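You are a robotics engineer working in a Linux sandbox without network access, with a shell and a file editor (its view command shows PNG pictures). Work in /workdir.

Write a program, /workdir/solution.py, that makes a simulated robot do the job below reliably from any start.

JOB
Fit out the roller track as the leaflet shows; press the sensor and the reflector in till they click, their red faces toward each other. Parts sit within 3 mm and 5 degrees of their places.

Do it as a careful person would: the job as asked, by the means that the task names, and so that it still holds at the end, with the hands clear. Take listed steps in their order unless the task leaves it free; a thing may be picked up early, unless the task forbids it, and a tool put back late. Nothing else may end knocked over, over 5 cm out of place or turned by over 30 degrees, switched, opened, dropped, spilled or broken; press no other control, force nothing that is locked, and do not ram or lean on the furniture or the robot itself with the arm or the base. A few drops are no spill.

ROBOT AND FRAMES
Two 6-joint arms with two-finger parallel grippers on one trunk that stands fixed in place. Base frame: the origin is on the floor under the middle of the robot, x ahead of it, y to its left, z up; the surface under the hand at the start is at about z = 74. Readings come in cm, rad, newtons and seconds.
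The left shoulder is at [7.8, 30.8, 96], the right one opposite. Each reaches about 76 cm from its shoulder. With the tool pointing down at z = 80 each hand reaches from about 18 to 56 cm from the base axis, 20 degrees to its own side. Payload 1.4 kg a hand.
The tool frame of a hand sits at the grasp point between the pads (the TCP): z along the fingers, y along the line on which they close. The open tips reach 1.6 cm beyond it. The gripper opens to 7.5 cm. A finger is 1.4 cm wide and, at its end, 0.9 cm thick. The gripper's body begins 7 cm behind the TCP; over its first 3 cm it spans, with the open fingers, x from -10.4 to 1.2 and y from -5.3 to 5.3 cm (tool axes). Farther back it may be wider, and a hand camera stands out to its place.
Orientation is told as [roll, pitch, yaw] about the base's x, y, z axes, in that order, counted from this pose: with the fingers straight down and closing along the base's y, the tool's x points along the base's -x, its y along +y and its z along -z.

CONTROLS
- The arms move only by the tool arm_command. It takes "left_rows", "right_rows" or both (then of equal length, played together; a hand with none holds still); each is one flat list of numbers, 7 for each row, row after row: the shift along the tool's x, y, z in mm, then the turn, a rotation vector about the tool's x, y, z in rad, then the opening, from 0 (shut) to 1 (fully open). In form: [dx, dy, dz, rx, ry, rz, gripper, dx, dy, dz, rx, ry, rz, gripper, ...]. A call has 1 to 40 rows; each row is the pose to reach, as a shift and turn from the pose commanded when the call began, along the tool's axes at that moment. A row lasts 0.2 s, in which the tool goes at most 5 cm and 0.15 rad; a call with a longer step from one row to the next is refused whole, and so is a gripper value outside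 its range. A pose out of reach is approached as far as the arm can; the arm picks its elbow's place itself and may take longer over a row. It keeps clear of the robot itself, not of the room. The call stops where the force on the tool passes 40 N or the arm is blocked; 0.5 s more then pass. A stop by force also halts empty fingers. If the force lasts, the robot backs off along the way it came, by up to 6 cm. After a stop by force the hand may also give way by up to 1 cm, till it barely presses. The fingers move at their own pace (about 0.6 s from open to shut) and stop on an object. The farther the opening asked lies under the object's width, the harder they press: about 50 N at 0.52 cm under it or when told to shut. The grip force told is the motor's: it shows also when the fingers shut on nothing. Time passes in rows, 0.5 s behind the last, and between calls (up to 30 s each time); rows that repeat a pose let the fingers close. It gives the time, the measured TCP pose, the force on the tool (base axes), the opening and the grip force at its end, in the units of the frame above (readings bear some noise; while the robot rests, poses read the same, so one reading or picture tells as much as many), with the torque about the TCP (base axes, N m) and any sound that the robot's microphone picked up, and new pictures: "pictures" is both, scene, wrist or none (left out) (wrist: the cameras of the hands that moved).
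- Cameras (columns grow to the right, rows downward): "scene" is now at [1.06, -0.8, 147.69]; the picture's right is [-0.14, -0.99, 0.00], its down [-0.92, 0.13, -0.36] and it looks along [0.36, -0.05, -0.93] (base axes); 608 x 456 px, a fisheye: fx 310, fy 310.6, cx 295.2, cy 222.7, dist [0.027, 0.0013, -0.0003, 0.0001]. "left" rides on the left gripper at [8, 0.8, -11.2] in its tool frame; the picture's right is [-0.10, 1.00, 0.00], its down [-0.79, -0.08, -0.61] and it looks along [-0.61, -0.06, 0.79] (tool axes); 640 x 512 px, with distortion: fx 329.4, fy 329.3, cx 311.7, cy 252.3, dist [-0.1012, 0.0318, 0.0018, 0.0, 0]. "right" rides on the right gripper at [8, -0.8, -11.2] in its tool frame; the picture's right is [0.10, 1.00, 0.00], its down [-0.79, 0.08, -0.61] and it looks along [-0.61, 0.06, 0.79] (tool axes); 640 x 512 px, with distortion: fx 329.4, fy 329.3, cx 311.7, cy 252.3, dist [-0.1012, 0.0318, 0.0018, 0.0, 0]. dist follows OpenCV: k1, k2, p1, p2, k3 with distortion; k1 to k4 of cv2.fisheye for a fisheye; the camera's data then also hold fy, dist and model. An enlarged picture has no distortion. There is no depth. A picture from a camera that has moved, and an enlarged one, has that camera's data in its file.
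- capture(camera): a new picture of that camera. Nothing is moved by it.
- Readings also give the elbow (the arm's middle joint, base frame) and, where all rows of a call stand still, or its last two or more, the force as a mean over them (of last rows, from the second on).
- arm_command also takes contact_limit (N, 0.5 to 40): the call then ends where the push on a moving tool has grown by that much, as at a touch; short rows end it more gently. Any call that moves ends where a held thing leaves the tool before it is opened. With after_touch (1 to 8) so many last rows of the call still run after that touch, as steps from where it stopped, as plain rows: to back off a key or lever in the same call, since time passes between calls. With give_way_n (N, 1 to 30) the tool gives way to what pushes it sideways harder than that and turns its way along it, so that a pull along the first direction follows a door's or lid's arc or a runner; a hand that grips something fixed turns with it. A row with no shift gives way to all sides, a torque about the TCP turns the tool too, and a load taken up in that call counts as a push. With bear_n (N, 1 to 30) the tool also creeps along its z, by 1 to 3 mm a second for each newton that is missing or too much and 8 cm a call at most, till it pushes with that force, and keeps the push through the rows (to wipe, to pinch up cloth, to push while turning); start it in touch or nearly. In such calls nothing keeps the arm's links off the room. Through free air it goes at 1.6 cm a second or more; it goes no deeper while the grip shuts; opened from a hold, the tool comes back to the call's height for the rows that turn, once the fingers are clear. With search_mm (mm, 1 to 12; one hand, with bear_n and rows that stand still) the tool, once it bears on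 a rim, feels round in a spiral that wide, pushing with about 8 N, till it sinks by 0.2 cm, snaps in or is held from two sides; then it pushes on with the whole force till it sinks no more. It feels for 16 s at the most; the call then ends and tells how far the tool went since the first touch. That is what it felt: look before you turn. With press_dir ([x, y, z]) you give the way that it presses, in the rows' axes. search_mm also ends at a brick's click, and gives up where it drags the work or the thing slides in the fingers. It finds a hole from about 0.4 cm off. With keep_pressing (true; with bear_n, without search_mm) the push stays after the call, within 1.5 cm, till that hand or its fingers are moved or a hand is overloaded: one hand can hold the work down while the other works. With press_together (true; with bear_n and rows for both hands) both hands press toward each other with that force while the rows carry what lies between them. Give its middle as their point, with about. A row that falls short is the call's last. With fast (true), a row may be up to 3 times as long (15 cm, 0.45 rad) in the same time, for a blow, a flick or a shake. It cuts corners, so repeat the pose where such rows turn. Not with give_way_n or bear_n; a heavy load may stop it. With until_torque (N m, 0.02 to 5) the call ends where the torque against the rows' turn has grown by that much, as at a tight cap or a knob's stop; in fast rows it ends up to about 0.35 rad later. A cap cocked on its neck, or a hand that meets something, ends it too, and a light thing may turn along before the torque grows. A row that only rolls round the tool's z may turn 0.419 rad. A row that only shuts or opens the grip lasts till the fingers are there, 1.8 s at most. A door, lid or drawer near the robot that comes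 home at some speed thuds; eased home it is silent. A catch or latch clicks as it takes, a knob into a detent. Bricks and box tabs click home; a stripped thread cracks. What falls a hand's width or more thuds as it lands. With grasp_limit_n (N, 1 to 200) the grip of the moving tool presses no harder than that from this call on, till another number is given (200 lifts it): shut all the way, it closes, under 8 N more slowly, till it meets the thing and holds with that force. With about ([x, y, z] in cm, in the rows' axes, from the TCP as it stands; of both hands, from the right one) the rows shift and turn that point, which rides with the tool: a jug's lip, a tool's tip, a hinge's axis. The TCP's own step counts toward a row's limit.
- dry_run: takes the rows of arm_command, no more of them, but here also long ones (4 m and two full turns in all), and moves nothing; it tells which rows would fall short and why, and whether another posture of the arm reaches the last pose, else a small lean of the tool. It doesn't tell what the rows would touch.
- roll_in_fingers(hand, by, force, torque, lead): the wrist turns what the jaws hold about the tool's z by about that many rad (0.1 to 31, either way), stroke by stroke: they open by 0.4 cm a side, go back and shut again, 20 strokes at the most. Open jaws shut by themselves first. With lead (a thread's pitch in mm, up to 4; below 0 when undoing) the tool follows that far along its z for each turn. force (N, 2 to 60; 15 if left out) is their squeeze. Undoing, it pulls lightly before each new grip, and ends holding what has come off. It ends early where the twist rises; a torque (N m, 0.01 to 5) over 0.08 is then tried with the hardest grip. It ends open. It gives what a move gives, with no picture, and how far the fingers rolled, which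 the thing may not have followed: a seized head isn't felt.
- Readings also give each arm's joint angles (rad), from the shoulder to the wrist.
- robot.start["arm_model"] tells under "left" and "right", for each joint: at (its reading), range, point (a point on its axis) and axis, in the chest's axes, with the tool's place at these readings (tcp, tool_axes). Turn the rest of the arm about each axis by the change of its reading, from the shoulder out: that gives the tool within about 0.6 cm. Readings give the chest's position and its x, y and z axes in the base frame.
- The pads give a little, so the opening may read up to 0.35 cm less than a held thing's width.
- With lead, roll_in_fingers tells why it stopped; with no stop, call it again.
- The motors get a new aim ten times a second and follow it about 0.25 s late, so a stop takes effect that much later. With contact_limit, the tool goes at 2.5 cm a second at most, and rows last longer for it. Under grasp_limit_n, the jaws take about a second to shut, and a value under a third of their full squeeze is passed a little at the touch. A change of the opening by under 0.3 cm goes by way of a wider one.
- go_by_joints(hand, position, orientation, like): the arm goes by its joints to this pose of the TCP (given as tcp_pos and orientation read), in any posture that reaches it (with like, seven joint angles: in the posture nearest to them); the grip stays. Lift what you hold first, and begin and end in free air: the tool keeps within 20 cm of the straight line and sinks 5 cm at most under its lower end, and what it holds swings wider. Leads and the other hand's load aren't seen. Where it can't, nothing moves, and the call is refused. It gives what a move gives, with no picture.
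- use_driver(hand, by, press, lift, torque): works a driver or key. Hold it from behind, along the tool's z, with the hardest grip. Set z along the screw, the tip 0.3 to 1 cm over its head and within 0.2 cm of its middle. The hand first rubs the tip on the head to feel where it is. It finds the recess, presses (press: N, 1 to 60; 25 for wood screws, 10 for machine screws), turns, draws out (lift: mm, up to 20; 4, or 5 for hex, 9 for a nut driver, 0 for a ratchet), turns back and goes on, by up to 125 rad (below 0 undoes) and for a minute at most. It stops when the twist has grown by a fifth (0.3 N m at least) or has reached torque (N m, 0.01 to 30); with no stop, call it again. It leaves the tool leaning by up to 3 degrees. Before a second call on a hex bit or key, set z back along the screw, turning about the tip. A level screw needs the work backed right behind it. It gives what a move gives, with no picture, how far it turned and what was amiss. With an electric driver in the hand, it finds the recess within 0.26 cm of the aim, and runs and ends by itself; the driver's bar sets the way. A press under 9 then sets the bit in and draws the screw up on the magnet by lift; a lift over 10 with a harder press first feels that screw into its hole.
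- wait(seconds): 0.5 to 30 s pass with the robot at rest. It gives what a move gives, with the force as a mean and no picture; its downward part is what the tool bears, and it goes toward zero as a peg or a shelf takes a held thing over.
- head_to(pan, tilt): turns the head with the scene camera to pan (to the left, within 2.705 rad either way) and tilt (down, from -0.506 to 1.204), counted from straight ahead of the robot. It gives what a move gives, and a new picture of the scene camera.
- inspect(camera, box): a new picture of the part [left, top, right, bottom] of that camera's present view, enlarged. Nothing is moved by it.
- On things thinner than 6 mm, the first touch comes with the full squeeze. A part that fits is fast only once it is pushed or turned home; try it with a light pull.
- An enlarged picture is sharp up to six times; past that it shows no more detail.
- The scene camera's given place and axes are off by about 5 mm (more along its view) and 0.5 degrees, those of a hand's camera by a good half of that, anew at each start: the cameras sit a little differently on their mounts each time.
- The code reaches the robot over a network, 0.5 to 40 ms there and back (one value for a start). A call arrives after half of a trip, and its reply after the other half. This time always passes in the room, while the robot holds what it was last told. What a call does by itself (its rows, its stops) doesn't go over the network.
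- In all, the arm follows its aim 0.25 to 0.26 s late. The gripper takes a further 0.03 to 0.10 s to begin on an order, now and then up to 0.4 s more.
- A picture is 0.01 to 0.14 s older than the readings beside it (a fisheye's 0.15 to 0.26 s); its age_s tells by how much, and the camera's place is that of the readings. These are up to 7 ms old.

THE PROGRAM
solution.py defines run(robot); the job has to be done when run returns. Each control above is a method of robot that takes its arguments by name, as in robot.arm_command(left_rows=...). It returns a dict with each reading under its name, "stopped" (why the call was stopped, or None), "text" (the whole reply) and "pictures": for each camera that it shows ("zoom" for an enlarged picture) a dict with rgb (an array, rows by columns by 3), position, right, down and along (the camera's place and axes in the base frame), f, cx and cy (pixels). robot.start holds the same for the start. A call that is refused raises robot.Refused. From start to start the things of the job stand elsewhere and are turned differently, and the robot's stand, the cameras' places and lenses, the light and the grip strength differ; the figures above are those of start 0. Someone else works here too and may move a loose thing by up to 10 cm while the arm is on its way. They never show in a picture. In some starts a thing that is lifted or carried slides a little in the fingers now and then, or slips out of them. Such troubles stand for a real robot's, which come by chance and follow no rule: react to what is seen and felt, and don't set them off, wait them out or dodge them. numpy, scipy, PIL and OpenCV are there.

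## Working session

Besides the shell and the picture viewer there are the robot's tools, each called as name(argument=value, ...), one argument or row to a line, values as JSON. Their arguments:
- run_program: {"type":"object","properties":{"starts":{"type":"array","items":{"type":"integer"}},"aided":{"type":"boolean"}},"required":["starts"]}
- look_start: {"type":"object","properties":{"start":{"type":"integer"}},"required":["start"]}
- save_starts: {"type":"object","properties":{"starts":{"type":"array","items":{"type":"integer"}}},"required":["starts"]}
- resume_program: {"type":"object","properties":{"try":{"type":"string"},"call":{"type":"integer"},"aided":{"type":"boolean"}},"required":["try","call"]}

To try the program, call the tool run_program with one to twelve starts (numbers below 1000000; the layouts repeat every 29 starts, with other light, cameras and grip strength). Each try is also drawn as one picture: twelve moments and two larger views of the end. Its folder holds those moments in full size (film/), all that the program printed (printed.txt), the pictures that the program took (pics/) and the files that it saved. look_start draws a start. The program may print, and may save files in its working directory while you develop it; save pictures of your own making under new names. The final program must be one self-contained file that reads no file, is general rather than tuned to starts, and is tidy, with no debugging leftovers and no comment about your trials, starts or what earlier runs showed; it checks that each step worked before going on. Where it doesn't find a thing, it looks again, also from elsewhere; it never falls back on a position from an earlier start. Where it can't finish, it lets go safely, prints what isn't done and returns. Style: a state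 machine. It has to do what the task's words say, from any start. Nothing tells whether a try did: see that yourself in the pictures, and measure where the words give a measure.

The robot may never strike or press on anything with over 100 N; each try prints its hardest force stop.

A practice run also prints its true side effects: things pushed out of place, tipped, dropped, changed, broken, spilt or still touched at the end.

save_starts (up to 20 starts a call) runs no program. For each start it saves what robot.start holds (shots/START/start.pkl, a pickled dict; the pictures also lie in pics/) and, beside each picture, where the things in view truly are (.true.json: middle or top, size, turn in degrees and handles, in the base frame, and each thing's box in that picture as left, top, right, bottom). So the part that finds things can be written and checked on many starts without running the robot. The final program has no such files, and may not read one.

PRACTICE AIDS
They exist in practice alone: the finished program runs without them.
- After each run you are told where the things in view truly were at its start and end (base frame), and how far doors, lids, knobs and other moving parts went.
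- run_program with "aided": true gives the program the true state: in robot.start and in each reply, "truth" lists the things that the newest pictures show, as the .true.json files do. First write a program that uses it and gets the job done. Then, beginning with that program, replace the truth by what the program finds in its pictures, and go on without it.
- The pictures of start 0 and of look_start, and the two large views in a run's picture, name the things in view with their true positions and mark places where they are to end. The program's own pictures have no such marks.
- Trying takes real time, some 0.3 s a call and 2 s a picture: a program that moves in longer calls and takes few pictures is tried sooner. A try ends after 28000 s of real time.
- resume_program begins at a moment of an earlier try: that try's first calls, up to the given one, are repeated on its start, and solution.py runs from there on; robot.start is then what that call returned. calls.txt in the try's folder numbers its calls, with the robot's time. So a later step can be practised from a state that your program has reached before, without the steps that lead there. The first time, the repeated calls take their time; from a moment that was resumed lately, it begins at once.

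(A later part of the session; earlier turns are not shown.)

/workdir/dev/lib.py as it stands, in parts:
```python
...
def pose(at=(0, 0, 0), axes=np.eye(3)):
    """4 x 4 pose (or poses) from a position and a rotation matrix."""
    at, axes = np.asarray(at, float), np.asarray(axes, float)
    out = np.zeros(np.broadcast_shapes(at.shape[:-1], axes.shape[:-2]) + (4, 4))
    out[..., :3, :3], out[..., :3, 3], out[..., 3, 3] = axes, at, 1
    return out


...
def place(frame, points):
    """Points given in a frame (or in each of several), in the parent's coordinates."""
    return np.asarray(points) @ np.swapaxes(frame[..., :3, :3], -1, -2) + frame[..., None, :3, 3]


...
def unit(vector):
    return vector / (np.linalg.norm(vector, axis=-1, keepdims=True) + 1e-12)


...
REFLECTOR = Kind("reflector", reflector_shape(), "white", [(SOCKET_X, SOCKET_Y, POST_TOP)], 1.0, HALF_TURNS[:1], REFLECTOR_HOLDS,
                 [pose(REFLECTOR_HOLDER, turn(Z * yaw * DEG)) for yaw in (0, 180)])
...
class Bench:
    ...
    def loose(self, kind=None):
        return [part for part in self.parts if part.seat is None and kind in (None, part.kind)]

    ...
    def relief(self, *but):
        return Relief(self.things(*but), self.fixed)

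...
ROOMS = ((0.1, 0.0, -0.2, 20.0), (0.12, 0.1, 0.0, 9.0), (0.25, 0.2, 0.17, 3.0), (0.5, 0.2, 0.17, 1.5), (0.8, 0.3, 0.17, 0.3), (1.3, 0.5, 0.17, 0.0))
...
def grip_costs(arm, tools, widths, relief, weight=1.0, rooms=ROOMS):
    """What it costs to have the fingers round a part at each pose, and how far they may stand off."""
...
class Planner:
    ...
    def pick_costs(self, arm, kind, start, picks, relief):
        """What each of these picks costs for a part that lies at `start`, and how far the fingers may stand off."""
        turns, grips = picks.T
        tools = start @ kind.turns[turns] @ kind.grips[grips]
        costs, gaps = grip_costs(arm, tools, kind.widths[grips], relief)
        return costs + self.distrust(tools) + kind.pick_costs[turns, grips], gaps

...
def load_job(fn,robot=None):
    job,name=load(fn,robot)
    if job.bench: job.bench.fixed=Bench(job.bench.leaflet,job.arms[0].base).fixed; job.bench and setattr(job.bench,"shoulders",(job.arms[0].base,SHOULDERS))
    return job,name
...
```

```bash
cd /workdir && sed -n '/^def reflector_shape/,/^def /p;/^def sensor_shape/,/^def /p' src/20_shapes.py; grep -n "SOCKET\|POST_TOP" src/20_shapes.py; for d in runs/046_* runs/041_* runs/037_*; do [ -f $d/log.txt ] || continue; echo "### $d"; awk '/MOVE/{on=($2=="reflector"||$2=="sensor") && $0!~/ASIDE/; if(on){printf "%s %s %s %s %s %s %s %s | ", $2,$3,$(NF-11),$(NF-10),$(NF-9),$(NF-8),$(NF-5),$(NF-4)}} on&&/# (inserted|seen|pulled)/{s=$0; gsub(/\]\[.*/,"",s); n=split(s,a," "); printf "%s%s ", substr($2,1,1), a[n]} on&&/snap/{printf "SNAP "} on&&/== (press|back_out)/{printf "%s ", $2} on&&/# placed/{print $0}' $d/log.txt; done 2>&1 | cut -c1-260
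```

```text
def sensor_shape():
    return Shape([Solid(box(0.985, 0.96, (0, 3.29)), paint="blue"),
                  Solid(box((0.41, 1.05), 0.7, (1.0, 3.41)), paint="glass"),
                  Solid(box(0.48, 0.48, (-1.0, 0)), paint="dark"),
                  rod([(-1.8, 0.38), (-0.9, 0.38)], None, z=1.13)], step=0.2)


def reflector_shape():
def reflector_shape():
    return Shape([Solid(box(0.5, 1.485, (0, 3.85)), paint="white"),
                  Solid(box((-0.57, -0.4), 1.185, (1.13, 3.55)), paint="glass", smooth=True),
                  Solid(box(0.22, 0.87, (-0.95, 0)), paint="dark")], step=0.2)


# The gripper in its tool frame. A finger is given with its inner face at y = 0.
FINGER_SECTIONS = [box((-0.52, 0.68), (0.0, 0.27), (1.6, 1.6)), box((-2.63, 0.66), (0.03, 0.75), (-1.02, -1.02)),
                   box((-5.42, 0.70), (0.33, 1.94), (-4.0, -4.0)), box((-9.5, 0.7), (0.3, 2.4), (-5.3, -7.0))]
PALM = Solid(box((-10.0, 0.9), 4.6, (-9.0, -6.45)), box((-7.5, -1.3), 3.1, (-14.0, -9.0)))


def finger_solids(width, sections=4):
123:STOP_SLOT, SOCKET_Y, SOCKET_X, POST_TOP = -14.3, -10.7, 7.4, 6.2
149:    return (solids + socket_solids((-SOCKET_X, SOCKET_Y, POST_TOP), 5.4, (-1.09, 1.29), 0.55, 0.56)
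150:            + socket_solids((SOCKET_X, SOCKET_Y, POST_TOP), 5.4, (-1.11, 1.1), 0.28, 0.955))
174:              + [Solid(box((side * 6.1, side * 8.5), (SOCKET_Y - 1.39, SOCKET_Y + 1.39), (0, POST_TOP))) for side in (-1, 1)])
### runs/046_start15
sensor right 0.2 tilt 7/7 spin [0.0 0.0] | i-0.91 SNAP i-0.05 i-0.05   # placed [0.03 0.04 0.01][0.3 0.3 0.2]
reflector right 4.4 tilt 52/52 spin [0.0 1.3] | i-0.15 i-0.15 i-0.15 s-0.14 press SNAP   # placed [0.01 -0.06 -0.13][0.1 -0.1 -0.1]
### runs/046_start31
sensor right 1.5 tilt 14/15 spin [0.0 0.2] | i-0.08 i-0.08 i-0.08 SNAP s-0.00 press   # placed [-0.03 -0.04 -0.03][-0.2 -0.2 0.1]
reflector right 3.3 tilt 37/37 spin [0.0 0.4] | SNAP i-0.05 i-0.05 i-0.05   # placed [-0.01 -0.04 -0.04][-0.0 -0.0 -0.2]
### runs/046_start35
sensor right 5.7 tilt 15/15 spin [0.0 0.9] | SNAP i-0.15 i-0.15 i-0.15   # placed [0.05 -0.01 -0.02][-0.0 -0.0 -0.1]
reflector right 1.6 tilt 7/7 spin [0.0 0.1] | i-0.11 i-0.11 i-0.11 SNAP s0.04 press   # placed [-0.02 -0.05 -0.01][-0.1 -0.1 -0.4]
### runs/046_start36
sensor right 1.5 tilt 15/15 spin [0.0 0.2] | i-0.07 i-0.07 i-0.07 SNAP s-0.01 press   # placed [-0.05 -0.04 -0.05][0.0 0.2 -0.0]
reflector right 0.9 tilt 15/15 spin [0.2 0.0] | SNAP i-0.07 i-0.07 i-0.07   # placed [-0.04 0.02 -0.03][-0.1 0.1 0.0]
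### runs/046_start37
sensor right 0.1 tilt 1/0 spin [0.0 0.0] | i-1.23 i-1.23 SNAP i-0.33   # placed [-0.03 0.01 -0.01][-0.1 0.1 -0.1]
reflector right 1.9 tilt 22/22 spin [0.0 0.2] | SNAP i-0.04 i-0.04 i-0.04   # placed [0.00 -0.05 -0.05][0.3 -0.1 -0.2]
### runs/046_start44
sensor right 0.2 tilt 7/7 spin [0.0 0.0] | SNAP i-0.06 i-0.06 i-0.06   # placed [-0.03 0.00 -0.02][-0.0 0.2 0.0]
reflector right 4.6 tilt 52/52 spin [0.0 1.3] | i-0.62 i-0.63 i-0.65 s-0.95 back_out i-0.75 i-0.69 i-0.75 s-0.70 back_out i-0.66 i-0.63 i-0.61 s-0.58 back_out i-0.63 i-0.62 i-0.60 s-0.66 back_out i-0.66 i-0.62 i-0.59 s-0.64 back_out i-0.57 i-0.52 i-0.12 s-0.18
### runs/046_start48
sensor right 0.8 tilt 14/15 spin [0.1 0.0] | i-0.11 i-0.11 i-0.11 SNAP s-0.01 press   # placed [-0.08 0.05 0.04][1.1 2.1 2.4]
reflector right 1.0 tilt 29/29 spin [0.3 0.0] | i-0.76 SNAP i-0.08 i-0.08   # placed [-0.09 0.02 -0.04][-0.1 0.2 0.0]
### runs/046_start49
sensor right 0.6 tilt 14/15 spin [0.1 0.0] | i-0.87 SNAP i-0.05 i-0.05   # placed [-0.02 0.01 -0.01][-0.0 0.1 -0.0]
reflector right 0.3 tilt 7/7 spin [0.1 0.0] | i-0.73 i-0.10 i-0.10 SNAP s0.01 press   # placed [-0.03 0.01 -0.04][-0.0 0.2 0.1]
### runs/046_start50
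sensor right 4.0 tilt 0/0 spin [0.0 0.0] | i-0.06 i-0.06 i-0.06 SNAP s0.03 press   # placed [-0.05 0.05 -0.03][0.0 -0.1 0.0]
reflector right 1.5 tilt 22/22 spin [0.0 0.2] | SNAP i-0.07 i-0.07 i-0.07   # placed [-0.01 -0.05 -0.04][-0.1 0.0 -0.2]
### runs/046_start54
sensor right 0.4 tilt 7/7 spin [-0.0 0.0] | i-0.11 i-0.11 i-0.11 SNAP s-0.10 press   # placed [-0.03 0.00 -0.01][-0.1 -0.0 0.0]
reflector right 2.9 tilt 22/22 spin [0.0 0.2] | SNAP i-0.09 i-0.09 i-0.09   # placed [-0.00 -0.05 -0.03][-0.0 -0.1 -0.5]
### runs/046_start57
sensor right 0.1 tilt 0/0 spin [0.0 0.0] | i-0.81 i-0.81 i-0.12 SNAP s0.01 press   # placed [-0.04 -0.00 0.00][-0.1 0.1 0.0]
reflector right 0.5 tilt 15/15 spin [0.2 0.0] | i-0.08 i-0.08 i-0.08 SNAP s-0.01 press   # placed [-0.07 -0.03 -0.06][-0.1 -0.1 -0.0]
### runs/046_start85
sensor right 1.5 tilt 7/7 spin [-0.0 0.0] | i-0.10 i-0.10 i-0.10 SNAP s0.09 press   # placed [-0.03 0.00 -0.00][-0.1 0.0 0.0]
reflector right 0.5 tilt 7/7 spin [0.1 0.0] | SNAP i-0.05 i-0.05 i-0.05   # placed [-0.05 0.02 -0.04][0.0 0.2 -0.0]
### runs/041_start44
sensor right 0.2 tilt 7/7 spin [0.0 0.0] | i-1.07 i-1.05 i-1.05 s-1.12 back_out i-0.98 i-0.94 SNAP i-0.12   # placed [-0.03 0.01 -0.02][-0.1 0.2 0.0]
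### runs/041_start45
sensor right 1.8 tilt 7/7 spin [0.0 -0.1] | i-0.89 i-0.88 SNAP i-0.04   # placed [-0.08 -0.02 -0.03][0.0 0.1 -0.1]
reflector right 0.3 tilt 14/15 spin [0.2 0.0] | SNAP i-0.08 i-0.08 i-0.08   # placed [-0.05 -0.01 -0.06][-0.0 0.0 0.0]
### runs/041_start46
sensor right 2.7 tilt 7/7 spin [0.0 -0.1] | SNAP i-0.24 i-0.24 i-0.24   # placed [-0.05 -0.02 -0.02][0.0 0.1 -0.0]
reflector right 3.2 tilt 7/15 spin [0.2 0.0] | i-0.09 i-0.09 i-0.09 s-0.20 press SNAP   # placed [-0.06 -0.01 -0.05][-0.1 0.0 0.0]
### runs/041_start48
### runs/041_start49
### runs/041_start50
sensor right 4.1 tilt 7/7 spin [0.0 0.2] | i-0.96 i-0.95 SNAP i-0.15   # placed [-0.05 0.04 -0.02][-0.2 0.0 -0.0]
### runs/041_start51
sensor right 2.9 tilt 7/7 spin [0.0 -0.1] | i-0.75 i-0.07 i-0.07 SNAP s0.01 press   # placed [-0.07 -0.02 -0.03][0.0 0.2 -0.1]
reflector right 3.5 tilt 45/45 spin [0.0 0.6] | i-0.04 i-0.04 i-0.04 s-0.08 press SNAP   # placed [-0.02 -0.03 -0.07][0.1 -0.1 -0.0]
### runs/041_start52
sensor right 0.5 tilt 7/7 spin [-0.0 0.0] | SNAP i-0.17 i-0.17 i-0.17   # placed [-0.06 -0.00 -0.00][-0.1 -0.0 0.1]
reflector right 0.3 tilt 15/15 spin [0.2 0.0] | i-0.17 i-0.17 i-0.17 s-0.13 press SNAP   # placed [-0.06 -0.00 -0.06][0.1 -0.1 -0.1]
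### runs/041_start53
sensor right 1.6 tilt 7/7 spin [0.0 -0.1] | SNAP i-0.09 i-0.09 i-0.09   # placed [-0.06 -0.02 -0.04][0.1 0.1 -0.1]
reflector right 0.2 tilt 7/7 spin [0.1 0.0] | SNAP i-0.06 i-0.06 i-0.06   # placed [-0.03 0.02 -0.04][-0.1 0.3 0.0]
### runs/041_start54
### runs/041_start55
sensor right 1.5 tilt 14/15 spin [0.0 -0.2] | i-0.91 i-0.90 i-0.92 s-0.99 back_out SNAP i-0.10 i-0.10 i-0.10   # placed [-0.06 -0.01 -0.02][0.1 0.4 0.0]
reflector right 0.9 tilt 0/0 spin [0.0 0.0] | SNAP i0.01 i0.01 i0.01   # placed [-0.02 -0.03 -0.02][-0.0 -0.1 0.1]
### runs/041_start76
sensor right 0.1 tilt 0/0 spin [0.0 0.0] | i-0.79 i-0.78 i-0.09 SNAP s0.05 press   # placed [-0.03 0.00 -0.01][-0.1 0.1 -0.0]
reflector right 3.5 tilt 29/29 spin [0.3 0.0] | SNAP i-0.08 i-0.08 i-0.08   # placed [-0.05 0.01 -0.01][-0.0 0.2 -0.0]
```

```bash
cd /workdir && grep -n "" runs/046_start44/log.txt | sed -n 1195,1275p | cut -c1-170
```

```text
1195:  f243 held reflector e0.64 p0.70 s0.76 at[7.45 -10.64 6.84][0.1 -0.1 -0.2] sd[0.019 0.114 0.035]
1196:  # seen [-0.05 -0.06 -0.64][-0.1 0.1 0.2]
1197:== back_out call 796 t 1570 real 1555
1198:  c797 r n8  at[7.15 -11.15 11.60] lag[0.14 0.16 0.84] w0.99 F[-1 1 -2] 
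1199:  # SETBACK the reflector did not go in
1200:== align call 797 t 1573 real 1556
1201:  f244 locate e0.73 p1.00 s0.15 at[0.09 0.08 0.11][0.1 -0.1 -0.1] sd[0.018 0.057 0.041]
1202:  f245 held reflector e0.68 p0.70 s0.95 at[7.06 -10.81 8.07][-0.2 1.5 0.1] sd[0.012 0.091 0.029]
1203:  # align [0.25 -0.20 0.03][0.2 -1.5 -0.1]
1204:  c799 r n4  at[7.30 -11.24 12.57] lag[0.17 0.01 0.93] w0.99 F[12 0 -2] 
1205:  c800 r n6  at[7.49 -11.36 12.60] lag[-0.00 0.05 0.45] w0.99 F[14 -0 -1] 
1206:  c801 r n6  at[7.43 -11.46 12.15] lag[-0.04 0.12 0.45] w0.99 F[4 -0 -0] 
1207:  c802 r n6  at[7.34 -11.47 12.09] lag[-0.01 0.17 0.07] w0.99 F[-2 0 0] 
1208:  c803 r n6  at[7.42 -11.41 11.71] lag[-0.09 0.16 -0.00] w0.99 F[-2 1 -0] 
1209:  c804 r n3  at[7.42 -11.37 11.60] lag[-0.14 0.14 -0.07] w0.99 F[1 -1 1] 
1210:  f246 locate e0.74 p1.00 s0.15 at[-0.00 -0.16 -0.06][-0.1 -0.0 -0.0] sd[0.017 0.054 0.040]
1211:  f247 held reflector e0.67 p0.70 s0.95 at[7.52 -10.77 8.22][0.4 -0.5 -0.0] sd[0.012 0.099 0.030]
1212:  # align [-0.10 -0.21 -0.91][-0.4 0.5 0.0]
1213:  c806 r n7  at[7.32 -11.32 11.31] lag[-0.09 0.11 0.06] w0.99 F[1 -0 1] 
1214:  c807 r n6  at[7.33 -11.34 11.29] lag[-0.09 0.06 -0.12] w0.99 F[-0 1 1] 
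1215:  c808 r n6  at[7.35 -11.37 10.97] lag[-0.11 0.04 0.00] w0.99 F[-4 0 -0] 
1216:  c809 r n6  at[7.38 -11.45 10.90] lag[-0.15 0.08 -0.13] w0.99 F[-2 1 0] 
1217:  c810 r n5  at[7.30 -11.45 10.68] lag[-0.09 0.09 -0.08] w0.99 F[-3 1 0] 
1218:  # at entry [0.04 0.01 0.05][0.1 -0.0 0.0]
1219:== insert call 810 t 1592 real 1567
1220:  c811 r n6  at[7.34 -11.45 10.34] lag[-0.11 0.10 -0.04] w0.99 F[1 0 1] 
1221:  c812 r n6  at[7.31 -11.31 10.18] lag[-0.08 -0.03 -0.18] w0.99 F[-8 -0 1] 
1222:  c813 r n6  at[7.38 -11.46 10.21] lag[-0.13 0.04 -0.52] w0.99 F[-3 -0 3] 
1223:  c814 r n6  at[7.38 -11.45 10.19] lag[-0.17 0.05 -0.79] w0.99 F[1 -1 2] 
1224:  # inserted [-0.05 0.02 -0.57][-0.4 0.1 -0.2]
1225:  c815 r n2  at[7.33 -11.35 10.21] lag[-0.12 -0.05 -0.32] w0.99 F[-11 0 1] 
1226:  c816 r n39  at[7.40 -11.43 10.20] lag[-0.19 0.03 -0.30] w0.99 F[4 0 2] 
1227:  c817 r n6  at[7.32 -11.35 10.16] lag[-0.15 -0.06 -0.57] w0.99 F[-5 0 1] 
1228:  c818 r n6  at[7.38 -11.52 10.14] lag[-0.20 0.06 -0.85] w0.99 F[-12 0 1] 
1229:  # inserted [-0.05 0.09 -0.52][-0.8 0.3 -0.2]
1230:  c819 r n2  at[7.31 -11.40 10.22] lag[-0.13 -0.06 -0.38] w0.99 F[1 -0 0] 
1231:  c820 r n39  at[7.33 -11.51 9.75] lag[-0.14 0.06 0.10] w0.99 F[-8 0 1] 
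1232:  # inserted [0.01 0.08 -0.12][0.5 -0.2 0.2]
1233:  c821 r n6  at[7.34 -11.54 9.73] lag[-0.15 0.14 -0.18] w0.99 F[7 -1 2] 
1234:  c822 r n6  at[7.29 -11.45 9.71] lag[-0.10 0.11 -0.46] w0.99 F[1 -1 2] 
1235:  c823 r n6  at[7.30 -11.44 9.69] lag[-0.08 0.11 -0.74] w0.99 F[2 -1 4] 
1236:  c824 r n6  at[7.35 -11.58 9.63] lag[-0.12 0.26 -0.99] w0.99 F[-9 -0 4] 
1237:  f248 locate e0.71 p1.00 s0.16 at[-0.01 -0.00 -0.05][0.0 -0.0 0.0] sd[0.012 0.041 0.021]
1238:  f249 held reflector e0.65 p0.70 s0.71 at[7.38 -10.86 6.38][4.2 0.4 -0.3] sd[0.050 0.185 0.150]
1239:  # seen [0.02 0.16 -0.18][-4.2 -0.4 0.3]
1240:== press call 825 t 1628 real 1587
1241:  c826 r n5  at[7.32 -11.46 9.69] lag[-0.07 0.14 -1.59] w0.99 F[-2 -2 4] 
1242:  c827 r n5  at[7.32 -11.46 9.66] lag[-0.07 0.15 -2.16] w0.99 F[-4 -2 6] 
1243:  c828 r n5  at[7.33 -11.48 9.62] lag[-0.08 0.16 -2.72] w0.99 F[-2 -3 8] 
1244:  c829 r n5  at[7.34 -11.55 9.59] lag[-0.10 0.23 -3.29] w0.99 F[-4 -4 8] 
1245:  c830 r n18  at[7.37 -11.59 9.61] lag[-0.12 0.27 -3.31] w0.99 F[1 -3 7] 
1246:  c831 r n5  at[7.39 -11.63 9.52] lag[-0.14 0.31 -3.82] w0.99 F[-7 -5 11] 
1247:  c832 r n5  at[7.41 -11.65 9.50] lag[-0.16 0.33 -4.40] w0.99 F[-3 -6 12] 
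1248:  c833 r n5  at[7.41 -11.67 9.46] lag[-0.16 0.35 -4.96] w0.99 F[-10 -6 14] 
1249:  c834 r n22  at[7.30 -11.52 10.10] lag[-0.06 0.21 0.76] w0.99 F[1 -1 -2] 
1250:  # pulled [-0.10 0.14 0.64][-4.0 -1.2 0.4]
1251:== release call 834 t 1649 real 1600
1252:  c835 r n3  at[7.39 -11.64 10.20] lag[-0.10 0.16 0.05] w0.99 F[1 1 0] 
1253:  c836 r n4  at[7.34 -11.61 9.99] lag[-0.05 0.12 0.26] w3.60 F[0 0 -0] 
1254:  c837 r n13  at[7.31 -11.69 15.01] lag[-0.02 0.21 0.74] w3.60 F[-1 1 -2] 
1255:== check call 837 t 1655 real 1603
1256:  f250 locate e0.79 p1.00 s0.17 at[0.11 0.11 0.04][0.1 -0.0 -0.2] sd[0.014 0.081 0.026]
1257:  f251 part reflector e0.49 p0.70 s0.80 at[7.82 -10.43 5.23][0.7 -3.4 0.0] sd[0.044 0.215 0.062]
1258:  # placed [-0.42 -0.27 0.97][-0.7 3.4 -0.0]
1259:== choose call 838 t 1655 real 1604
1260:== verify call 838 t 1655 real 1604
1261:  c839 r n28  at[-44.85 -59.86 25.78] lag[-0.11 0.33 -0.02] w3.60 F[1 1 -1] 
1262:  f252 verify brake roller e0.64 p1.00 s0.53 at[0.02 -6.76 4.46][0.1 0.0 -0.1] sd[0.097 0.016 0.123]
1263:  f253 verify steel roller e0.66 p1.00 s0.52 at[-0.00 13.29 4.47][0.0 0.0 0.2] sd[0.096 0.032 0.120]
1264:  f254 verify steel roller e0.66 p1.00 s0.53 at[0.04 -10.75 4.49][-0.0 -0.1 -0.0] sd[0.097 0.018 0.122]
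1265:  f255 verify brake roller e0.64 p1.00 s0.53 at[0.04 5.26 4.47][0.2 -0.1 0.0] sd[0.097 0.022 0.122]
1266:  f256 verify steel roller e0.66 p1.00 s0.53 at[0.04 1.25 4.48][-0.1 -0.1 -0.1] sd[0.097 0.017 0.122]
1267:  f257 verify steel roller e0.66 p1.00 s0.53 at[0.06 -2.72 4.50][-0.0 -0.2 -0.2] sd[0.097 0.014 0.122]
1268:  f258 verify side guide e0.77 p0.96 s1.00 at[5.22 1.29 6.45][0.5 -1.0 0.6] sd[0.061 0.027 0.079]
1269:  f259 verify side guide e0.81 p0.97 s0.92 at[-5.15 1.30 6.43][0.7 -1.7 0.5] sd[0.051 0.027 0.081]
1270:  f260 verify end stop e0.74 p1.00 s0.75 at[0.02 -14.29 5.76][-0.1 0.0 0.3] sd[0.091 0.021 0.119]
1271:  f261 verify steel roller e0.66 p1.00 s0.55 at[0.12 9.25 4.54][0.0 -0.4 0.1] sd[0.096 0.026 0.121]
1272:== choose call 848 t 1663 real 1614
1273:== finish call 848 t 1663 real 1614
```

```bash
cd /workdir && cat dev/show.py | head -40; cd dev && python show.py 046_start44 209 213 217 249 -c -s500
```

```text
# show.py RUN n n n ... [-c] crop to the fitted shape; [-r] raw without dots -> pics/show.png
from tk import *
def rec(run,n): return pickle.load(open(sorted(glob.glob(f'/workdir/runs/{run}*'))[0]+'/dbg/f%03d.pkl'%int(n),'rb'))
def view(d):
    v=View(dict(rgb=cv2.imdecode(d['jpg'],1),f=d['f'],cx=d['centre'][0],cy=d['centre'][1]),d['camera'],d['tint']); v.nearness=cv2.imdecode(d['near'],-1).astype(np.float32)/1000; v.void=9.*(v.nearness>8).astype(np.float32); return v
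if __name__=='__main__':
    a=[x for x in sys.argv[1:] if x[0]!='-']; ims=[]; S=next((int(x[2:]) for x in sys.argv if x.startswith('-s')),480)
    for n in a[1:]:
        run=a[0]
        if ':' in n: run,n=n.split(':')
        d=rec(run,n); im=cv2.imdecode(d['jpg'],1); uv=d['uv']; lo=np.zeros(2,int)
        if '-c' in sys.argv and len(uv):
            lo=np.maximum(uv.min(0)-35,0).astype(int); hi=(uv.max(0)+35).astype(int); im=im[lo[1]:hi[1],lo[0]:hi[0]]
        k=S/max(im.shape[:2]); im=cv2.resize(im,None,fx=k,fy=k,interpolation=cv2.INTER_AREA if k<1 else cv2.INTER_CUBIC)
        if '-r' not in sys.argv:
            for u,w in (uv-lo+.5)*k-.5: cv2.circle(im,(int(u*16),int(w*16)),9,(255,0,255),-1,cv2.LINE_AA,4)
        cv2.putText(im,'%s %s'%(n,d['name']),(3,12),0,.45,(255,255,0)); ims.append(im)
    save('show.png',tile(ims,min(len(ims),max(1,1500//S))))
```

```bash
cd /workdir && cat src/30_vision.py
```

```text
# ------------------------------------------------------------------------------------ vision


def camera_pose(picture):
    axes = np.array([picture["right"], picture["down"], picture["along"]]).T
    return pose(picture["position"], Rotation.from_matrix(axes).as_matrix())


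def lens(picture, rays):
    """Pixels of the camera's own, distorted picture for rays in its axes."""
    x, y = rays[..., 0] / rays[..., 2], rays[..., 1] / rays[..., 2]
    k, square = picture.get("dist"), x * x + y * y
    if picture.get("model") == "fisheye":
        radius = np.sqrt(square) + 1e-12
        angle = np.arctan(radius)
        scale = angle * np.polyval([k[3], k[2], k[1], k[0], 1], angle**2) / radius
        x, y = x * scale, y * scale
    elif k is not None:
        scale = np.polyval([k[4], k[1], k[0], 1], square)
        x, y = (x * scale + 2 * k[2] * x * y + k[3] * (square + 2 * x * x),
                y * scale + 2 * k[3] * x * y + k[2] * (square + 2 * y * y))
    return np.stack([picture["f"] * x + picture["cx"], picture.get("fy", picture["f"]) * y + picture["cy"]], -1)


def sample(image, pixels, how=cv2.INTER_LINEAR, outside=0.0):
    """The image's values at an array of pixels."""
    flat = pixels.reshape(-1, 2).astype(np.float32)
    padded = np.pad(flat, ((0, -len(flat) % 256 + 256), (0, 0))).reshape(-1, 256, 2)
    values = cv2.remap(image, padded, None, how, borderValue=(outside,) * 4)
    return values.reshape((-1,) + image.shape[2:])[:len(flat)].reshape(pixels.shape[:-1] + image.shape[2:])


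def ramp(values, zero, one):
    return np.clip((values - zero) / (one - zero), 0, 1)


def mosaic(wide, pieces, f=1300.0):
    """One picture out of enlarged pieces of a wide one, with their brightness evened out."""
    frames = [np.array([[-p["cx"], -p["cy"]], [p["rgb"].shape[1] - p["cx"], p["rgb"].shape[0] - p["cy"]]]) * f / p["f"] for p in pieces]
    low, high = np.min(frames, (0, 1)), np.max(frames, (0, 1))
    columns, rows = (high - low).astype(int)
    total, weight = np.zeros((rows, columns, 3), np.float32), np.full((rows, columns, 1), 1e-6, np.float32)
    for piece in pieces:
        height, width = piece["rgb"].shape[:2]
        probes = lattice(span(8, width - 8, 12), span(8, height - 8, 12), [0])
        rays = (probes - (piece["cx"], piece["cy"], -piece["f"])) / piece["f"]
        gain = np.median((sample(wide["rgb"], lens(wide, rays)) + 1.0) / (sample(piece["rgb"], probes[:, :2]) + 1.0), 0)
        scale = f / piece["f"]
        warp = np.array([[scale, 0, -low[0] - scale * piece["cx"]], [0, scale, -low[1] - scale * piece["cy"]]])
        feather = np.minimum.outer(*[np.minimum(np.arange(n), np.arange(n)[::-1]) ** 2 for n in (height, width)]).astype(np.float32)
        feather = cv2.warpAffine(feather, warp, (columns, rows))[..., None]
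        total += feather * gain * cv2.warpAffine(piece["rgb"], warp, (columns, rows), flags=cv2.INTER_CUBIC, borderMode=cv2.BORDER_REPLICATE)
        weight += feather
    return {"rgb": np.clip(total / weight, 0, 255).astype(np.uint8), "f": f, "cx": -low[0], "cy": -low[1], "blank": weight[..., 0] < 9}


def doubled(normals):
    """Directions with their angle doubled, so that opposite ones become equal."""
    return np.c_[normals[:, 0] ** 2 - normals[:, 1] ** 2, 2 * normals[:, 0] * normals[:, 1]].astype(np.float32)


class View:
    """A picture with its lens distortion removed, the camera's pose, and what blocks its sight."""

    def __init__(self, picture, camera, tint=(1, 1, 1)):
        border = 0 if picture.get("dist") is None else 24
        rows, columns = picture["rgb"].shape[:2]
        self.camera, self.tint, self.f = camera, np.float32(tint), float(picture["f"])
        self.centre = np.array([picture["cx"], picture["cy"]]) + border
        self.size = (rows + 2 * border, columns + 2 * border)
        source = lens(picture, self.rays(0, self.size[0], 0, self.size[1])).astype(np.float32)
        self.rgb = cv2.remap(picture["rgb"], source, None, cv2.INTER_CUBIC, borderMode=cv2.BORDER_REPLICATE)
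        self.tones = cv2.GaussianBlur(16 * np.sqrt(self.rgb.astype(np.float32) + 8), (0, 0), 0.6)
        blank = ((source < 3) | (source > (columns - 4, rows - 4))).any(-1) | picture.get("blank", False)
        self.void = 9 * blank.astype(np.float32)
        self.nearness = self.void
        self.known = np.zeros(self.size + (3,), np.float32)
        self.cache, self.least_paint = {}, 0.0

    def rays(self, top, bottom, left, right):
        u, v = np.meshgrid(np.arange(left, right) - self.centre[0], np.arange(top, bottom) - self.centre[1])
        return np.dstack([u / self.f, v / self.f, np.ones(u.shape)]).astype(np.float32)

    @property
    def eye(self):
        return self.camera[:3, 3]

    def project(self, points):
        """Pixels and depths of world points."""
        seen = local(self.camera, points)
        depth = np.maximum(seen[..., 2], 0.2)
        return seen[..., :2] / depth[..., None] * self.f + self.centre, depth

    def block(self, things):
        """Note what stands in the way: pairs of a pose and solids. Nearness is one over depth."""
        nearness = self.void.copy()
        for frame, solids in things:
            into = inverse(self.camera) @ frame
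            for solid in solids:
                pixels, depth = self.project(place(frame, solid.corners))
                low, high = np.zeros(2), np.array(self.size[::-1])
                if depth.min() > 0.2:
                    low, high = np.maximum(low, pixels.min(0)), np.minimum(high, pixels.max(0) + 2)
                (left, top), (right, bottom) = low.astype(int), high.astype(int)
                if left >= right or top >= bottom or depth.max() <= 0.2:
                    continue
                normals = solid.normals @ into[:3, :3].T
                heights = solid.offsets - normals @ into[:3, 3]
                slopes = self.rays(top, bottom, left, right) @ (-normals / (heights[:, None] + 1e-9)).T.astype(np.float32)
                front = slopes[..., heights > 0].min(-1, initial=9)
                back = slopes[..., heights <= 0].max(-1, initial=0)
                window = nearness[top:bottom, left:right]
                np.maximum(window, np.where(front > back, front, 0), out=window)
        self.nearness = cv2.dilate(nearness, np.ones((7, 7), np.uint8))
        return self

    def explain(self, shapes, faces):
        """Note the edges of known shapes, and printed faces, so that they are not taken for parts."""
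        for frame, shape in shapes:
            index = shape.edges_seen(local(frame, self.eye))
            index = index[self.shows(place(frame, shape.points[index]), slack=np.inf)]
            points, half = place(frame, shape.points[index]), shape.directions[index] @ frame[:3, :3].T
            values = doubled(self.edge_normals(points, half)[1]).tolist()
            ends = [self.project(points + way * shape.step * shape.weights[index, None] * half)[0] for way in (-0.5, 0.5)]
            for a, b, value in zip(*np.round(ends).astype(int).tolist(), values):
                cv2.line(self.known, a, b, value + [0], 3)
        self.cache.pop("grain", None)
        for corners in faces:
            pixels, depth = self.project(corners)
            if depth.min() > 1:
                cv2.fillConvexPoly(self.known, cv2.convexHull(np.round(pixels).astype(np.int32)), (0, 0, 1))
        return self

    def novelty(self, pixels, normals):
        """How far edges at these pixels are left unexplained by what is known, from 0 to 1."""
        known = sample(self.known, pixels, cv2.INTER_NEAREST)
        return 1 - np.maximum(ramp((known[:, :2] * doubled(normals)).sum(1), 0.5, 0.8), 0.7 * known[:, 2])

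    def shows(self, points, slack=0.4):
        pixels, depth = self.project(points)
        return sample(self.nearness, pixels, cv2.INTER_NEAREST, 9) * np.maximum(depth - slack, 0.2) < 1

    def edge_normals(self, points, directions):
        pixels = self.project(points)[0]
        along = unit(self.project(points + 0.02 * directions)[0] - pixels)
        return pixels, along[..., ::-1] * (-1, 1)

    def edges_near(self, pixels, normals, reach):
        """Offset and contrast of the likeliest edge across each pixel, within `reach` pixels."""
        steps = span(-reach - 1, reach + 1, 0.5)
        lines = pixels[:, None] + steps[:, None] * normals[:, None]
        along = normals[:, None, ::-1] * (1, -1)
        profile = sum(sample(self.tones, lines + k * along, cv2.INTER_CUBIC) for k in (-1.5, 0, 1.5)) / 3
        slope = np.sqrt(((profile[:, 2:] - profile[:, :-2]) ** 2).mean(-1))
        before, here, after = slope[:, :-2], slope[:, 1:-1], slope[:, 2:]
        steps = steps[2:-2]
        merit = ((here >= before) & (here > after)) * np.sqrt(here) * np.exp(-0.5 * (steps / (0.6 * reach)) ** 2)
        best = (np.arange(len(pixels)), merit.argmax(1))
        found = merit[best] > 0
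        fine = 0.25 * (before - after)[best] / np.minimum((before - 2 * here + after)[best], -1e-6)
        return steps[best[1]] + np.where(found, fine, 0), here[best] * found

    def grain(self, blur):
        """Edge direction (as a doubled angle) times edge strength, blurred by so many pixels."""
        if "grain" not in self.cache:
            dx, dy = cv2.Sobel(self.tones, -1, 1, 0) / 8, cv2.Sobel(self.tones, -1, 0, 1) / 8
            grain = np.dstack([(dx * dx - dy * dy).mean(-1), (2 * dx * dy).mean(-1)])
            self.cache["grain"] = grain / ((dx * dx + dy * dy).mean(-1, keepdims=True) + 9) * (self.void == 0)[..., None]
            explained = np.maximum(ramp((unit(grain) * self.known[..., :2]).sum(-1), 0.5, 0.8), self.known[..., 2])
            self.cache["grain"] *= 1 - 0.85 * explained[..., None]
        return cv2.GaussianBlur(self.cache["grain"], (0, 0), blur)

    def measure_tint(self, otherwise):
        """The camera's colour cast, from the track's grey rails, if enough of them shows."""
        points = lattice([-5.7, 5.7], span(-15, 15, 0.4), [RAIL_TOP])
        colours = sample(self.rgb, self.project(points[self.shows(points)])[0]) + 1.0
        return np.float32(np.median(colours / colours.mean(1, keepdims=True), 0) if len(colours) > 30 else otherwise)

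    def paint(self, name):
        """How much each pixel looks like the paint, from 0 to 1."""
        if "hsv" not in self.cache:
            self.cache["hsv"] = cv2.split(cv2.cvtColor(cv2.GaussianBlur(self.rgb / self.tint, (3, 3), 0), cv2.COLOR_RGB2HSV))
        if name not in self.cache:
            hue, saturation, value = self.cache["hsv"]
            if name in HUES:
                middle, half = HUES[name]
                off = np.abs((hue - middle + 180) % 360 - 180)
                likeness = ramp(off, half + 6, half) * ramp(saturation, 0.35, 0.5) * ramp(value, 20, 35)
            elif name in ("black", "dark"):
                likeness = ramp(value, 85, 55) if name == "black" else ramp(value, 130, 85)
            elif name == "mat":
                likeness = ramp(np.abs(hue - 145), 55, 40) * ramp(saturation, 0.1, 0.18)
            elif name == "white":
                likeness = ramp(saturation, 0.5, 0.3) * (1 - 0.7 * self.paint("mat")) * (0.6 * ramp(value, 40, 70) + 0.4 * ramp(value, 110, 170))
            else:
                likeness = ramp(saturation, 0.32, 0.22) * (1 - self.paint("mat")) * ramp(value, 35, 60)
            self.cache[name] = likeness.astype(np.float32)
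        return self.cache[name]


HUES = {"red": (0, 10), "glass": (5, 22), "orange": (13, 8), "yellow": (46, 10), "blue": (212, 14)}


class Fit:
    """A shape's pose as a view shows it."""

    def __init__(self, frame, covariance, edges=0.0, paint=0.0, share=0.0):
        self.pose, self.covariance = frame, covariance
        self.edges, self.paint, self.share = edges, paint, share

    @property
    def merit(self):
        return self.edges * self.paint * self.share**0.3


def fit(view, shape, start, covariance, reaches=(6, 4, 3, 2, 2), expected=None):
    """Draw a shape's edges onto those of the picture, with a prior about `expected`."""
    frame, prior = start, np.linalg.inv(covariance)
    expected = start if expected is None else expected
    firmness, eye, seen = prior, np.full(3, np.inf), None
    for reach in reaches:
        if np.linalg.norm(local(frame, view.eye) - eye) > 0.4:
            eye = local(frame, view.eye)
            seen = shape.edges_seen(eye)
        index = seen[view.shows(place(frame, shape.points[seen]))]
        if len(index) < 8:
            return Fit(start, covariance)
        pixels, normals = view.edge_normals(place(frame, shape.points[index]), shape.directions[index] @ frame[:3, :3].T)
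        offsets, contrast = view.edges_near(pixels, normals, reach)
        targets = pixels + offsets[:, None] * normals
        weights = shape.weights[index] * contrast**2 / (contrast**2 + 25)
        for _ in range(3):
            points = place(frame, shape.points[index])
            pixels, depth = view.project(points)
            misses = ((targets - pixels) * normals).sum(1)
            pull = np.c_[normals * view.f, -((pixels - view.centre) * normals).sum(1)] @ view.camera[:3, :3].T / depth[:, None]
            jacobian = np.c_[pull, np.cross(points - frame[:3, 3], pull)]
            robust = weights / (1 + (misses / (0.25 * reach)) ** 2) / (0.6 * reach) ** 2
            firmness = jacobian.T @ (robust[:, None] * jacobian) + prior
            frame = nudged(frame, np.linalg.solve(firmness, jacobian.T @ (robust * misses) + prior @ gap(expected, frame)))
    counted = shape.weights[index] * view.novelty(pixels, normals)
    matched = counted * contrast**2 / (contrast**2 + 12) * np.exp(-0.5 * (misses / 0.9) ** 2)
    return Fit(frame, np.linalg.inv(firmness), all_round(pixels, normals, matched, counted),
               max(paint_match(view, shape, frame), view.least_paint), shape.weights[index].sum() / shape.weights[seen].sum())


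def all_round(pixels, normals, matched, counted):
    """The share of edges that match, counting for less if one of the four sides has none."""
    outward = pixels - pixels.mean(0)
    normals = normals * np.sign((normals * outward).sum(1, keepdims=True) + 1e-9)
    along, across = np.linalg.eigh(outward.T @ outward)[1].T
    side = np.round(np.arctan2(normals @ across, normals @ along) / (np.pi / 2)).astype(int) % 4
    shares = (np.bincount(side, matched, 4) + 0.6) / (np.bincount(side, counted, 4) + 2)
    return np.sqrt(matched.sum() / (counted.sum() + 8) * np.sqrt(np.prod(np.sort(shares)[:2])))


def paint_match(view, shape, frame):
    """How well the picture has the shape's colours where its faces would be."""
    if not len(shape.spots):
        return 1.0
    index = shape.spots_seen(local(frame, view.eye))
    index = index[view.shows(place(frame, shape.spots[index]))]
    pixels = view.project(place(frame, shape.spots[index]))[0]
    match, total = 0.0, 1e-6
    for name in np.unique(shape.paints[index]):
        values = sample(view.paint(name), pixels[shape.paints[index] == name])
        weight = np.sqrt(len(values))
        match, total = match + weight * values.mean(), total + weight
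    return match / total


def outline_scores(view, grain, shape, frames):
    """How well the picture's edges agree with the shape at each of some nearby poses."""
    middle = frames[len(frames) // 2]
    index = shape.edges_seen(local(middle, view.eye))
    ticks = np.cumsum(shape.weights[index])
    index = index[np.searchsorted(ticks, np.linspace(0.5, ticks[-1] - 0.5, int(min(48 + ticks[-1] / 6, ticks[-1]))))]
    normals = view.edge_normals(place(middle, shape.points[index]), shape.directions[index] @ middle[:3, :3].T)[1]
    into = (inverse(view.camera) @ frames).astype(np.float32)
    points = np.c_[shape.points[index], np.ones(len(index))].T.astype(np.float32)
    x, y, depth = (into[:, row] @ points for row in range(3))
    scale = view.f / np.maximum(depth, 0.5)
    u, v = x * scale + float(view.centre[0]), y * scale + float(view.centre[1])
    shown = cv2.remap(view.nearness, u, v, cv2.INTER_NEAREST, borderValue=9) * (depth - 0.4) < 1
    agreement = cv2.remap(grain, u, v, cv2.INTER_NEAREST) * shown[..., None]
    return agreement.reshape(len(frames), -1) @ doubled(normals).ravel() / (shown.sum(1) + 0.3 * len(index))


def best_apart(shape, frames, scores, count, distance):
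    """The best of the poses, leaving out those that put the shape about where a better one does."""
    order = np.argsort(-scores)[:150 * count]
    size = np.abs(shape.corners).max(0)
    marks, chosen = place(frames[order], np.diag(size)), []
    while len(order) and len(chosen) < count:
        chosen.append(frames[order[0]])
        apart = np.linalg.norm(marks - marks[0], axis=2).max(1) > distance
        order, marks = order[apart], marks[apart]
    return chosen


def fit_widely(view, shape, expected, covariance, tries=2400, count=6):
    """Fit a shape whose pose may be too far off for its edges to be matched at once.

    Random poses are scored on a blurred picture; the best are narrowed down on sharper ones.
    """
    steps = np.random.default_rng(0).multivariate_normal(np.zeros(6), 1.3 * covariance, tries)
    marks = shape.points[view.shows(place(expected, shape.points), slack=np.inf)]
    marks = marks[::len(marks) // 60 + 1]
    if not len(marks):
        return Fit(expected, covariance)
    moved = view.project(place(nudged(expected, steps[:60]), marks))[0] - view.project(place(expected, marks))[0]
    blur, starts = np.clip(np.median(np.linalg.norm(moved, axis=-1)) / 3.5, 2.0, 8.0), [expected]
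    while blur > 1:
        frames = np.vstack([nudged(start, piece) for start, piece in zip(starts, np.array_split(steps, len(starts)))])
        frames[tries // 2] = expected
        scores = outline_scores(view, view.grain(blur), shape, frames)
        starts = best_apart(shape, frames, scores, 20 if 0.55 * blur > 1 else count, 0.1 * blur)
        blur, steps = 0.55 * blur, 0.45 * steps
    fits = [fit(view, shape, start, covariance, (3, 2, 2), expected) for start in starts]
    best = max(fits, key=lambda found: found.merit)
    fits = [best] + [fit(view, shape, start, covariance, expected=expected) for start in (expected, best.pose)]
    return max(fits, key=lambda found: found.merit)


def fit_either(view, shape, beliefs, tries=2400):
    """Fit by each belief (a pose and its covariance). A later one has to fit clearly better to win.

    Each fit is also tried shifted sideways, since a highlight or a shadow may have passed for an edge.
    """
    fits = []
    for expected, covariance in beliefs:
        found = fit_widely(view, shape, expected, covariance, tries)
        across = unit(np.cross(found.pose[:3, np.ptp(shape.corners, axis=0).argmax()], found.pose[:3, 3] - view.eye))
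        shifts = np.outer([-1.2, -0.6, 0.6, 1.2], across) * np.sqrt(across @ covariance[:3, :3] @ across)
        shifted = max((fit(view, shape, start, covariance, (4, 3, 2, 2), expected) for start in pose(shifts) @ found.pose), key=lambda other: other.merit)
        fits.append(shifted if shifted.merit > 1.1 * found.merit else found)
    return max(enumerate(fits), key=lambda entry: entry[1].merit * 0.9 ** entry[0])[1]


def search(view, shape, spots, attitudes, count, middle=np.zeros(3), step=0.3):
    """The poses at which the outline agrees best, trying every attitude with the middle at every spot."""
    spots = spots[view.shows(spots, slack=np.inf)]
    if not len(spots):
        return []
    distance = np.median(view.project(spots)[1])
    grain = view.grain(np.clip(0.55 * step * view.f / distance, 1.0, 4.0))
    cells = np.unique(np.floor(spots[:, :2] / (step * (10 + 0.4 * distance))), axis=0, return_inverse=True)[1].ravel()
    frames, scores = [], []
    for group, attitude in itertools.product(range(cells.max() + 1), attitudes):
        tried = pose(spots[cells == group] - attitude @ middle, attitude)
        score = outline_scores(view, grain, shape, tried)
        best = np.argsort(-score)[:25]
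        frames.append(tried[best])
        scores.append(score[best])
    return best_apart(shape, np.vstack(frames), np.concatenate(scores), count, 1.5)
```

View /workdir/pics/show.png

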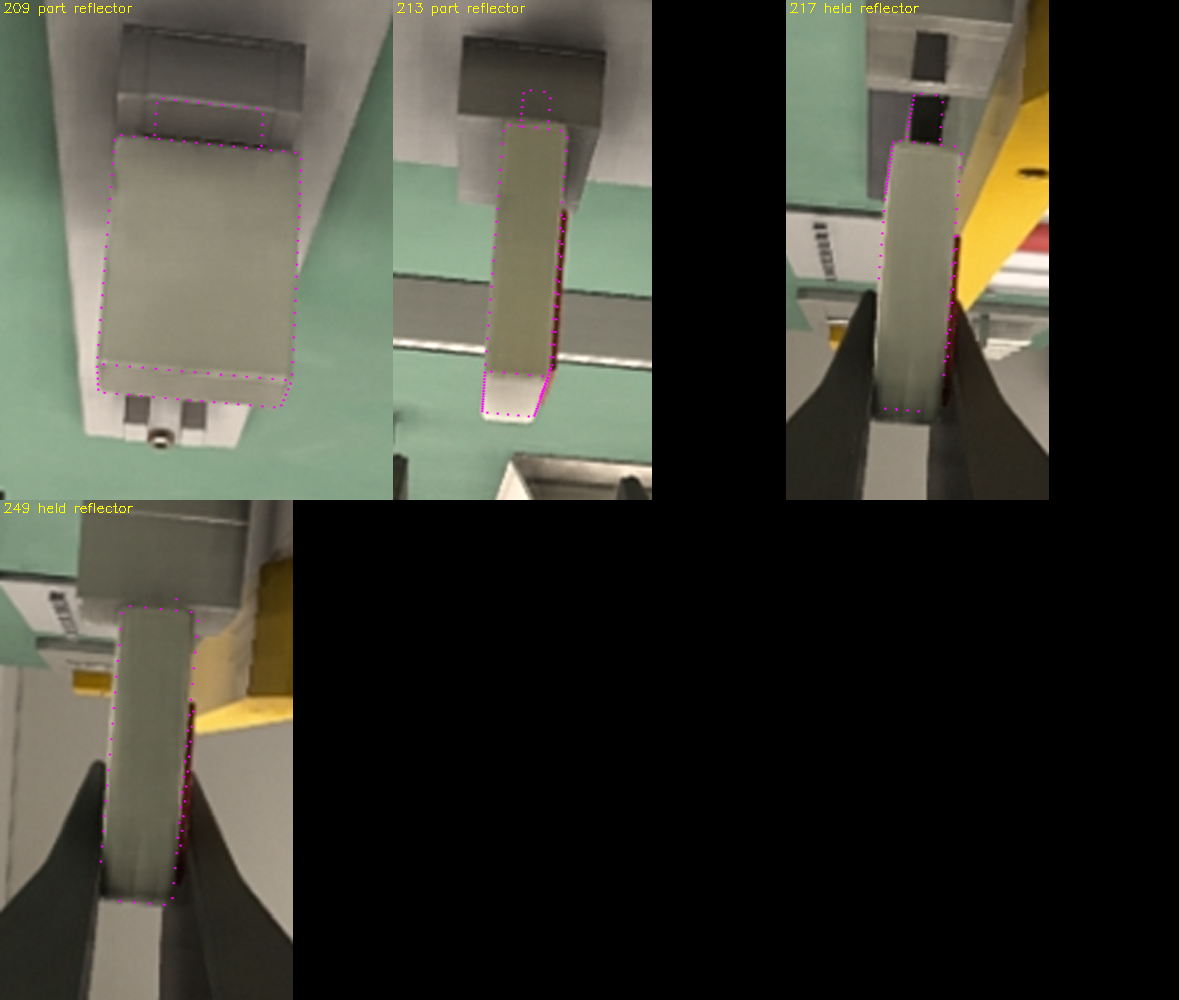

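```bash
cd /workdir/dev && cat fetch_t.py | head -20; ls ../runs/046_start44/dbg | grep state | tr '\n' ' '; cat > alt_t.py <<'E'
from tk import *
job,state=load_job(sys.argv[1])
P=job.planner; part=job.bench.loose(REFLECTOR)[0]; kind=part.kind; relief=job.bench.relief(part)
print(part.pose.round(2))
rows=[]
for arm in job.arms:
  for batch in kind.batches:
    c,g=P.pick_costs(arm,kind,part.pose,batch,relief)
    t,gr=batch.T
    tools=kind.places[0]@kind.grips[gr]
    pc,pg=grip_costs(arm,tools,kind.widths[gr],relief,0.4,ROOMS[1:])
    for i in np.where(np.isfinite(c+pc))[0]:
        G=kind.grips[gr[i]]; eye=place(G,arm.mount[None,:3,3])[0]-kind.middle
        rows.append((c[i]+pc[i],arm.side,kind.widths[gr[i]],np.degrees(np.arccos(-G[2,2])),np.degrees(np.arcsin(unit(eye)[2])),kind.pick_costs[t[i],gr[i]],c[i],pc[i],G[:3,0].round(1)))
rows.sort(key=lambda r:r[0]); seen=set()
for r in rows:
    k=(r[1],r[2],round(r[4]))
    if k not in seen: seen.add(k); print('%.1f %s w%.2f tilt %.0f elev %.0f  grip %.1f pick %.1f put %.1f'%r[:8],r[8])
E
python alt_t.py ../runs/046_start44/dbg/s648_choose.pkl
```

```text
from tk import *
import lib
lib.LOG.w=print
for f in ('041_start48/dbg/s0086_choose','041_start48/dbg/s0107_choose','038_start15/dbg/s0089_choose'):
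    job,name=load_job(f'/workdir/runs/{f}.pkl')
    for p in job.bench.loose():
        if p.kind.rolls and p.middle[0]>20:
            d=(p.middle-job.arms[0].shoulder)[:2]; print(f,p.kind.name,p.middle,'D %.1f psi %.0f'%(np.linalg.norm(d),np.degrees(np.arccos(abs(unit(d)@p.pose[:2,0])))))
            t=time.time(); m=job.planner.fetch(p); print('  t',round(time.time()-t,1))
            if m: lib.LOG.move(m)Traceback (most recent call last):
  File "/workdir/dev/alt_t.py", line 2, in <module>
    job,state=load_job(sys.argv[1])
              ~~~~~~~~^^^^^^^^^^^^^
  File "/workdir/dev/lib.py", line 2212, in load_job
    job,name=load(fn,robot)
             ~~~~^^^^^^^^^^
  File "/workdir/dev/lib.py", line 2209, in load
    u=_pk.Unpickler(open(fn,'rb')); u.persistent_load=lambda i: KINDS[i[1]] if i[0]=='kind' else robot if i[0]=='robot' else KINDS[i[1]].places[i[2]] if i[0]=='place' else None
                    ~~~~^^^^^^^^^
FileNotFoundError: [Errno 2] No such file or directory: '../runs/046_start44/dbg/s648_choose.pkl'
```

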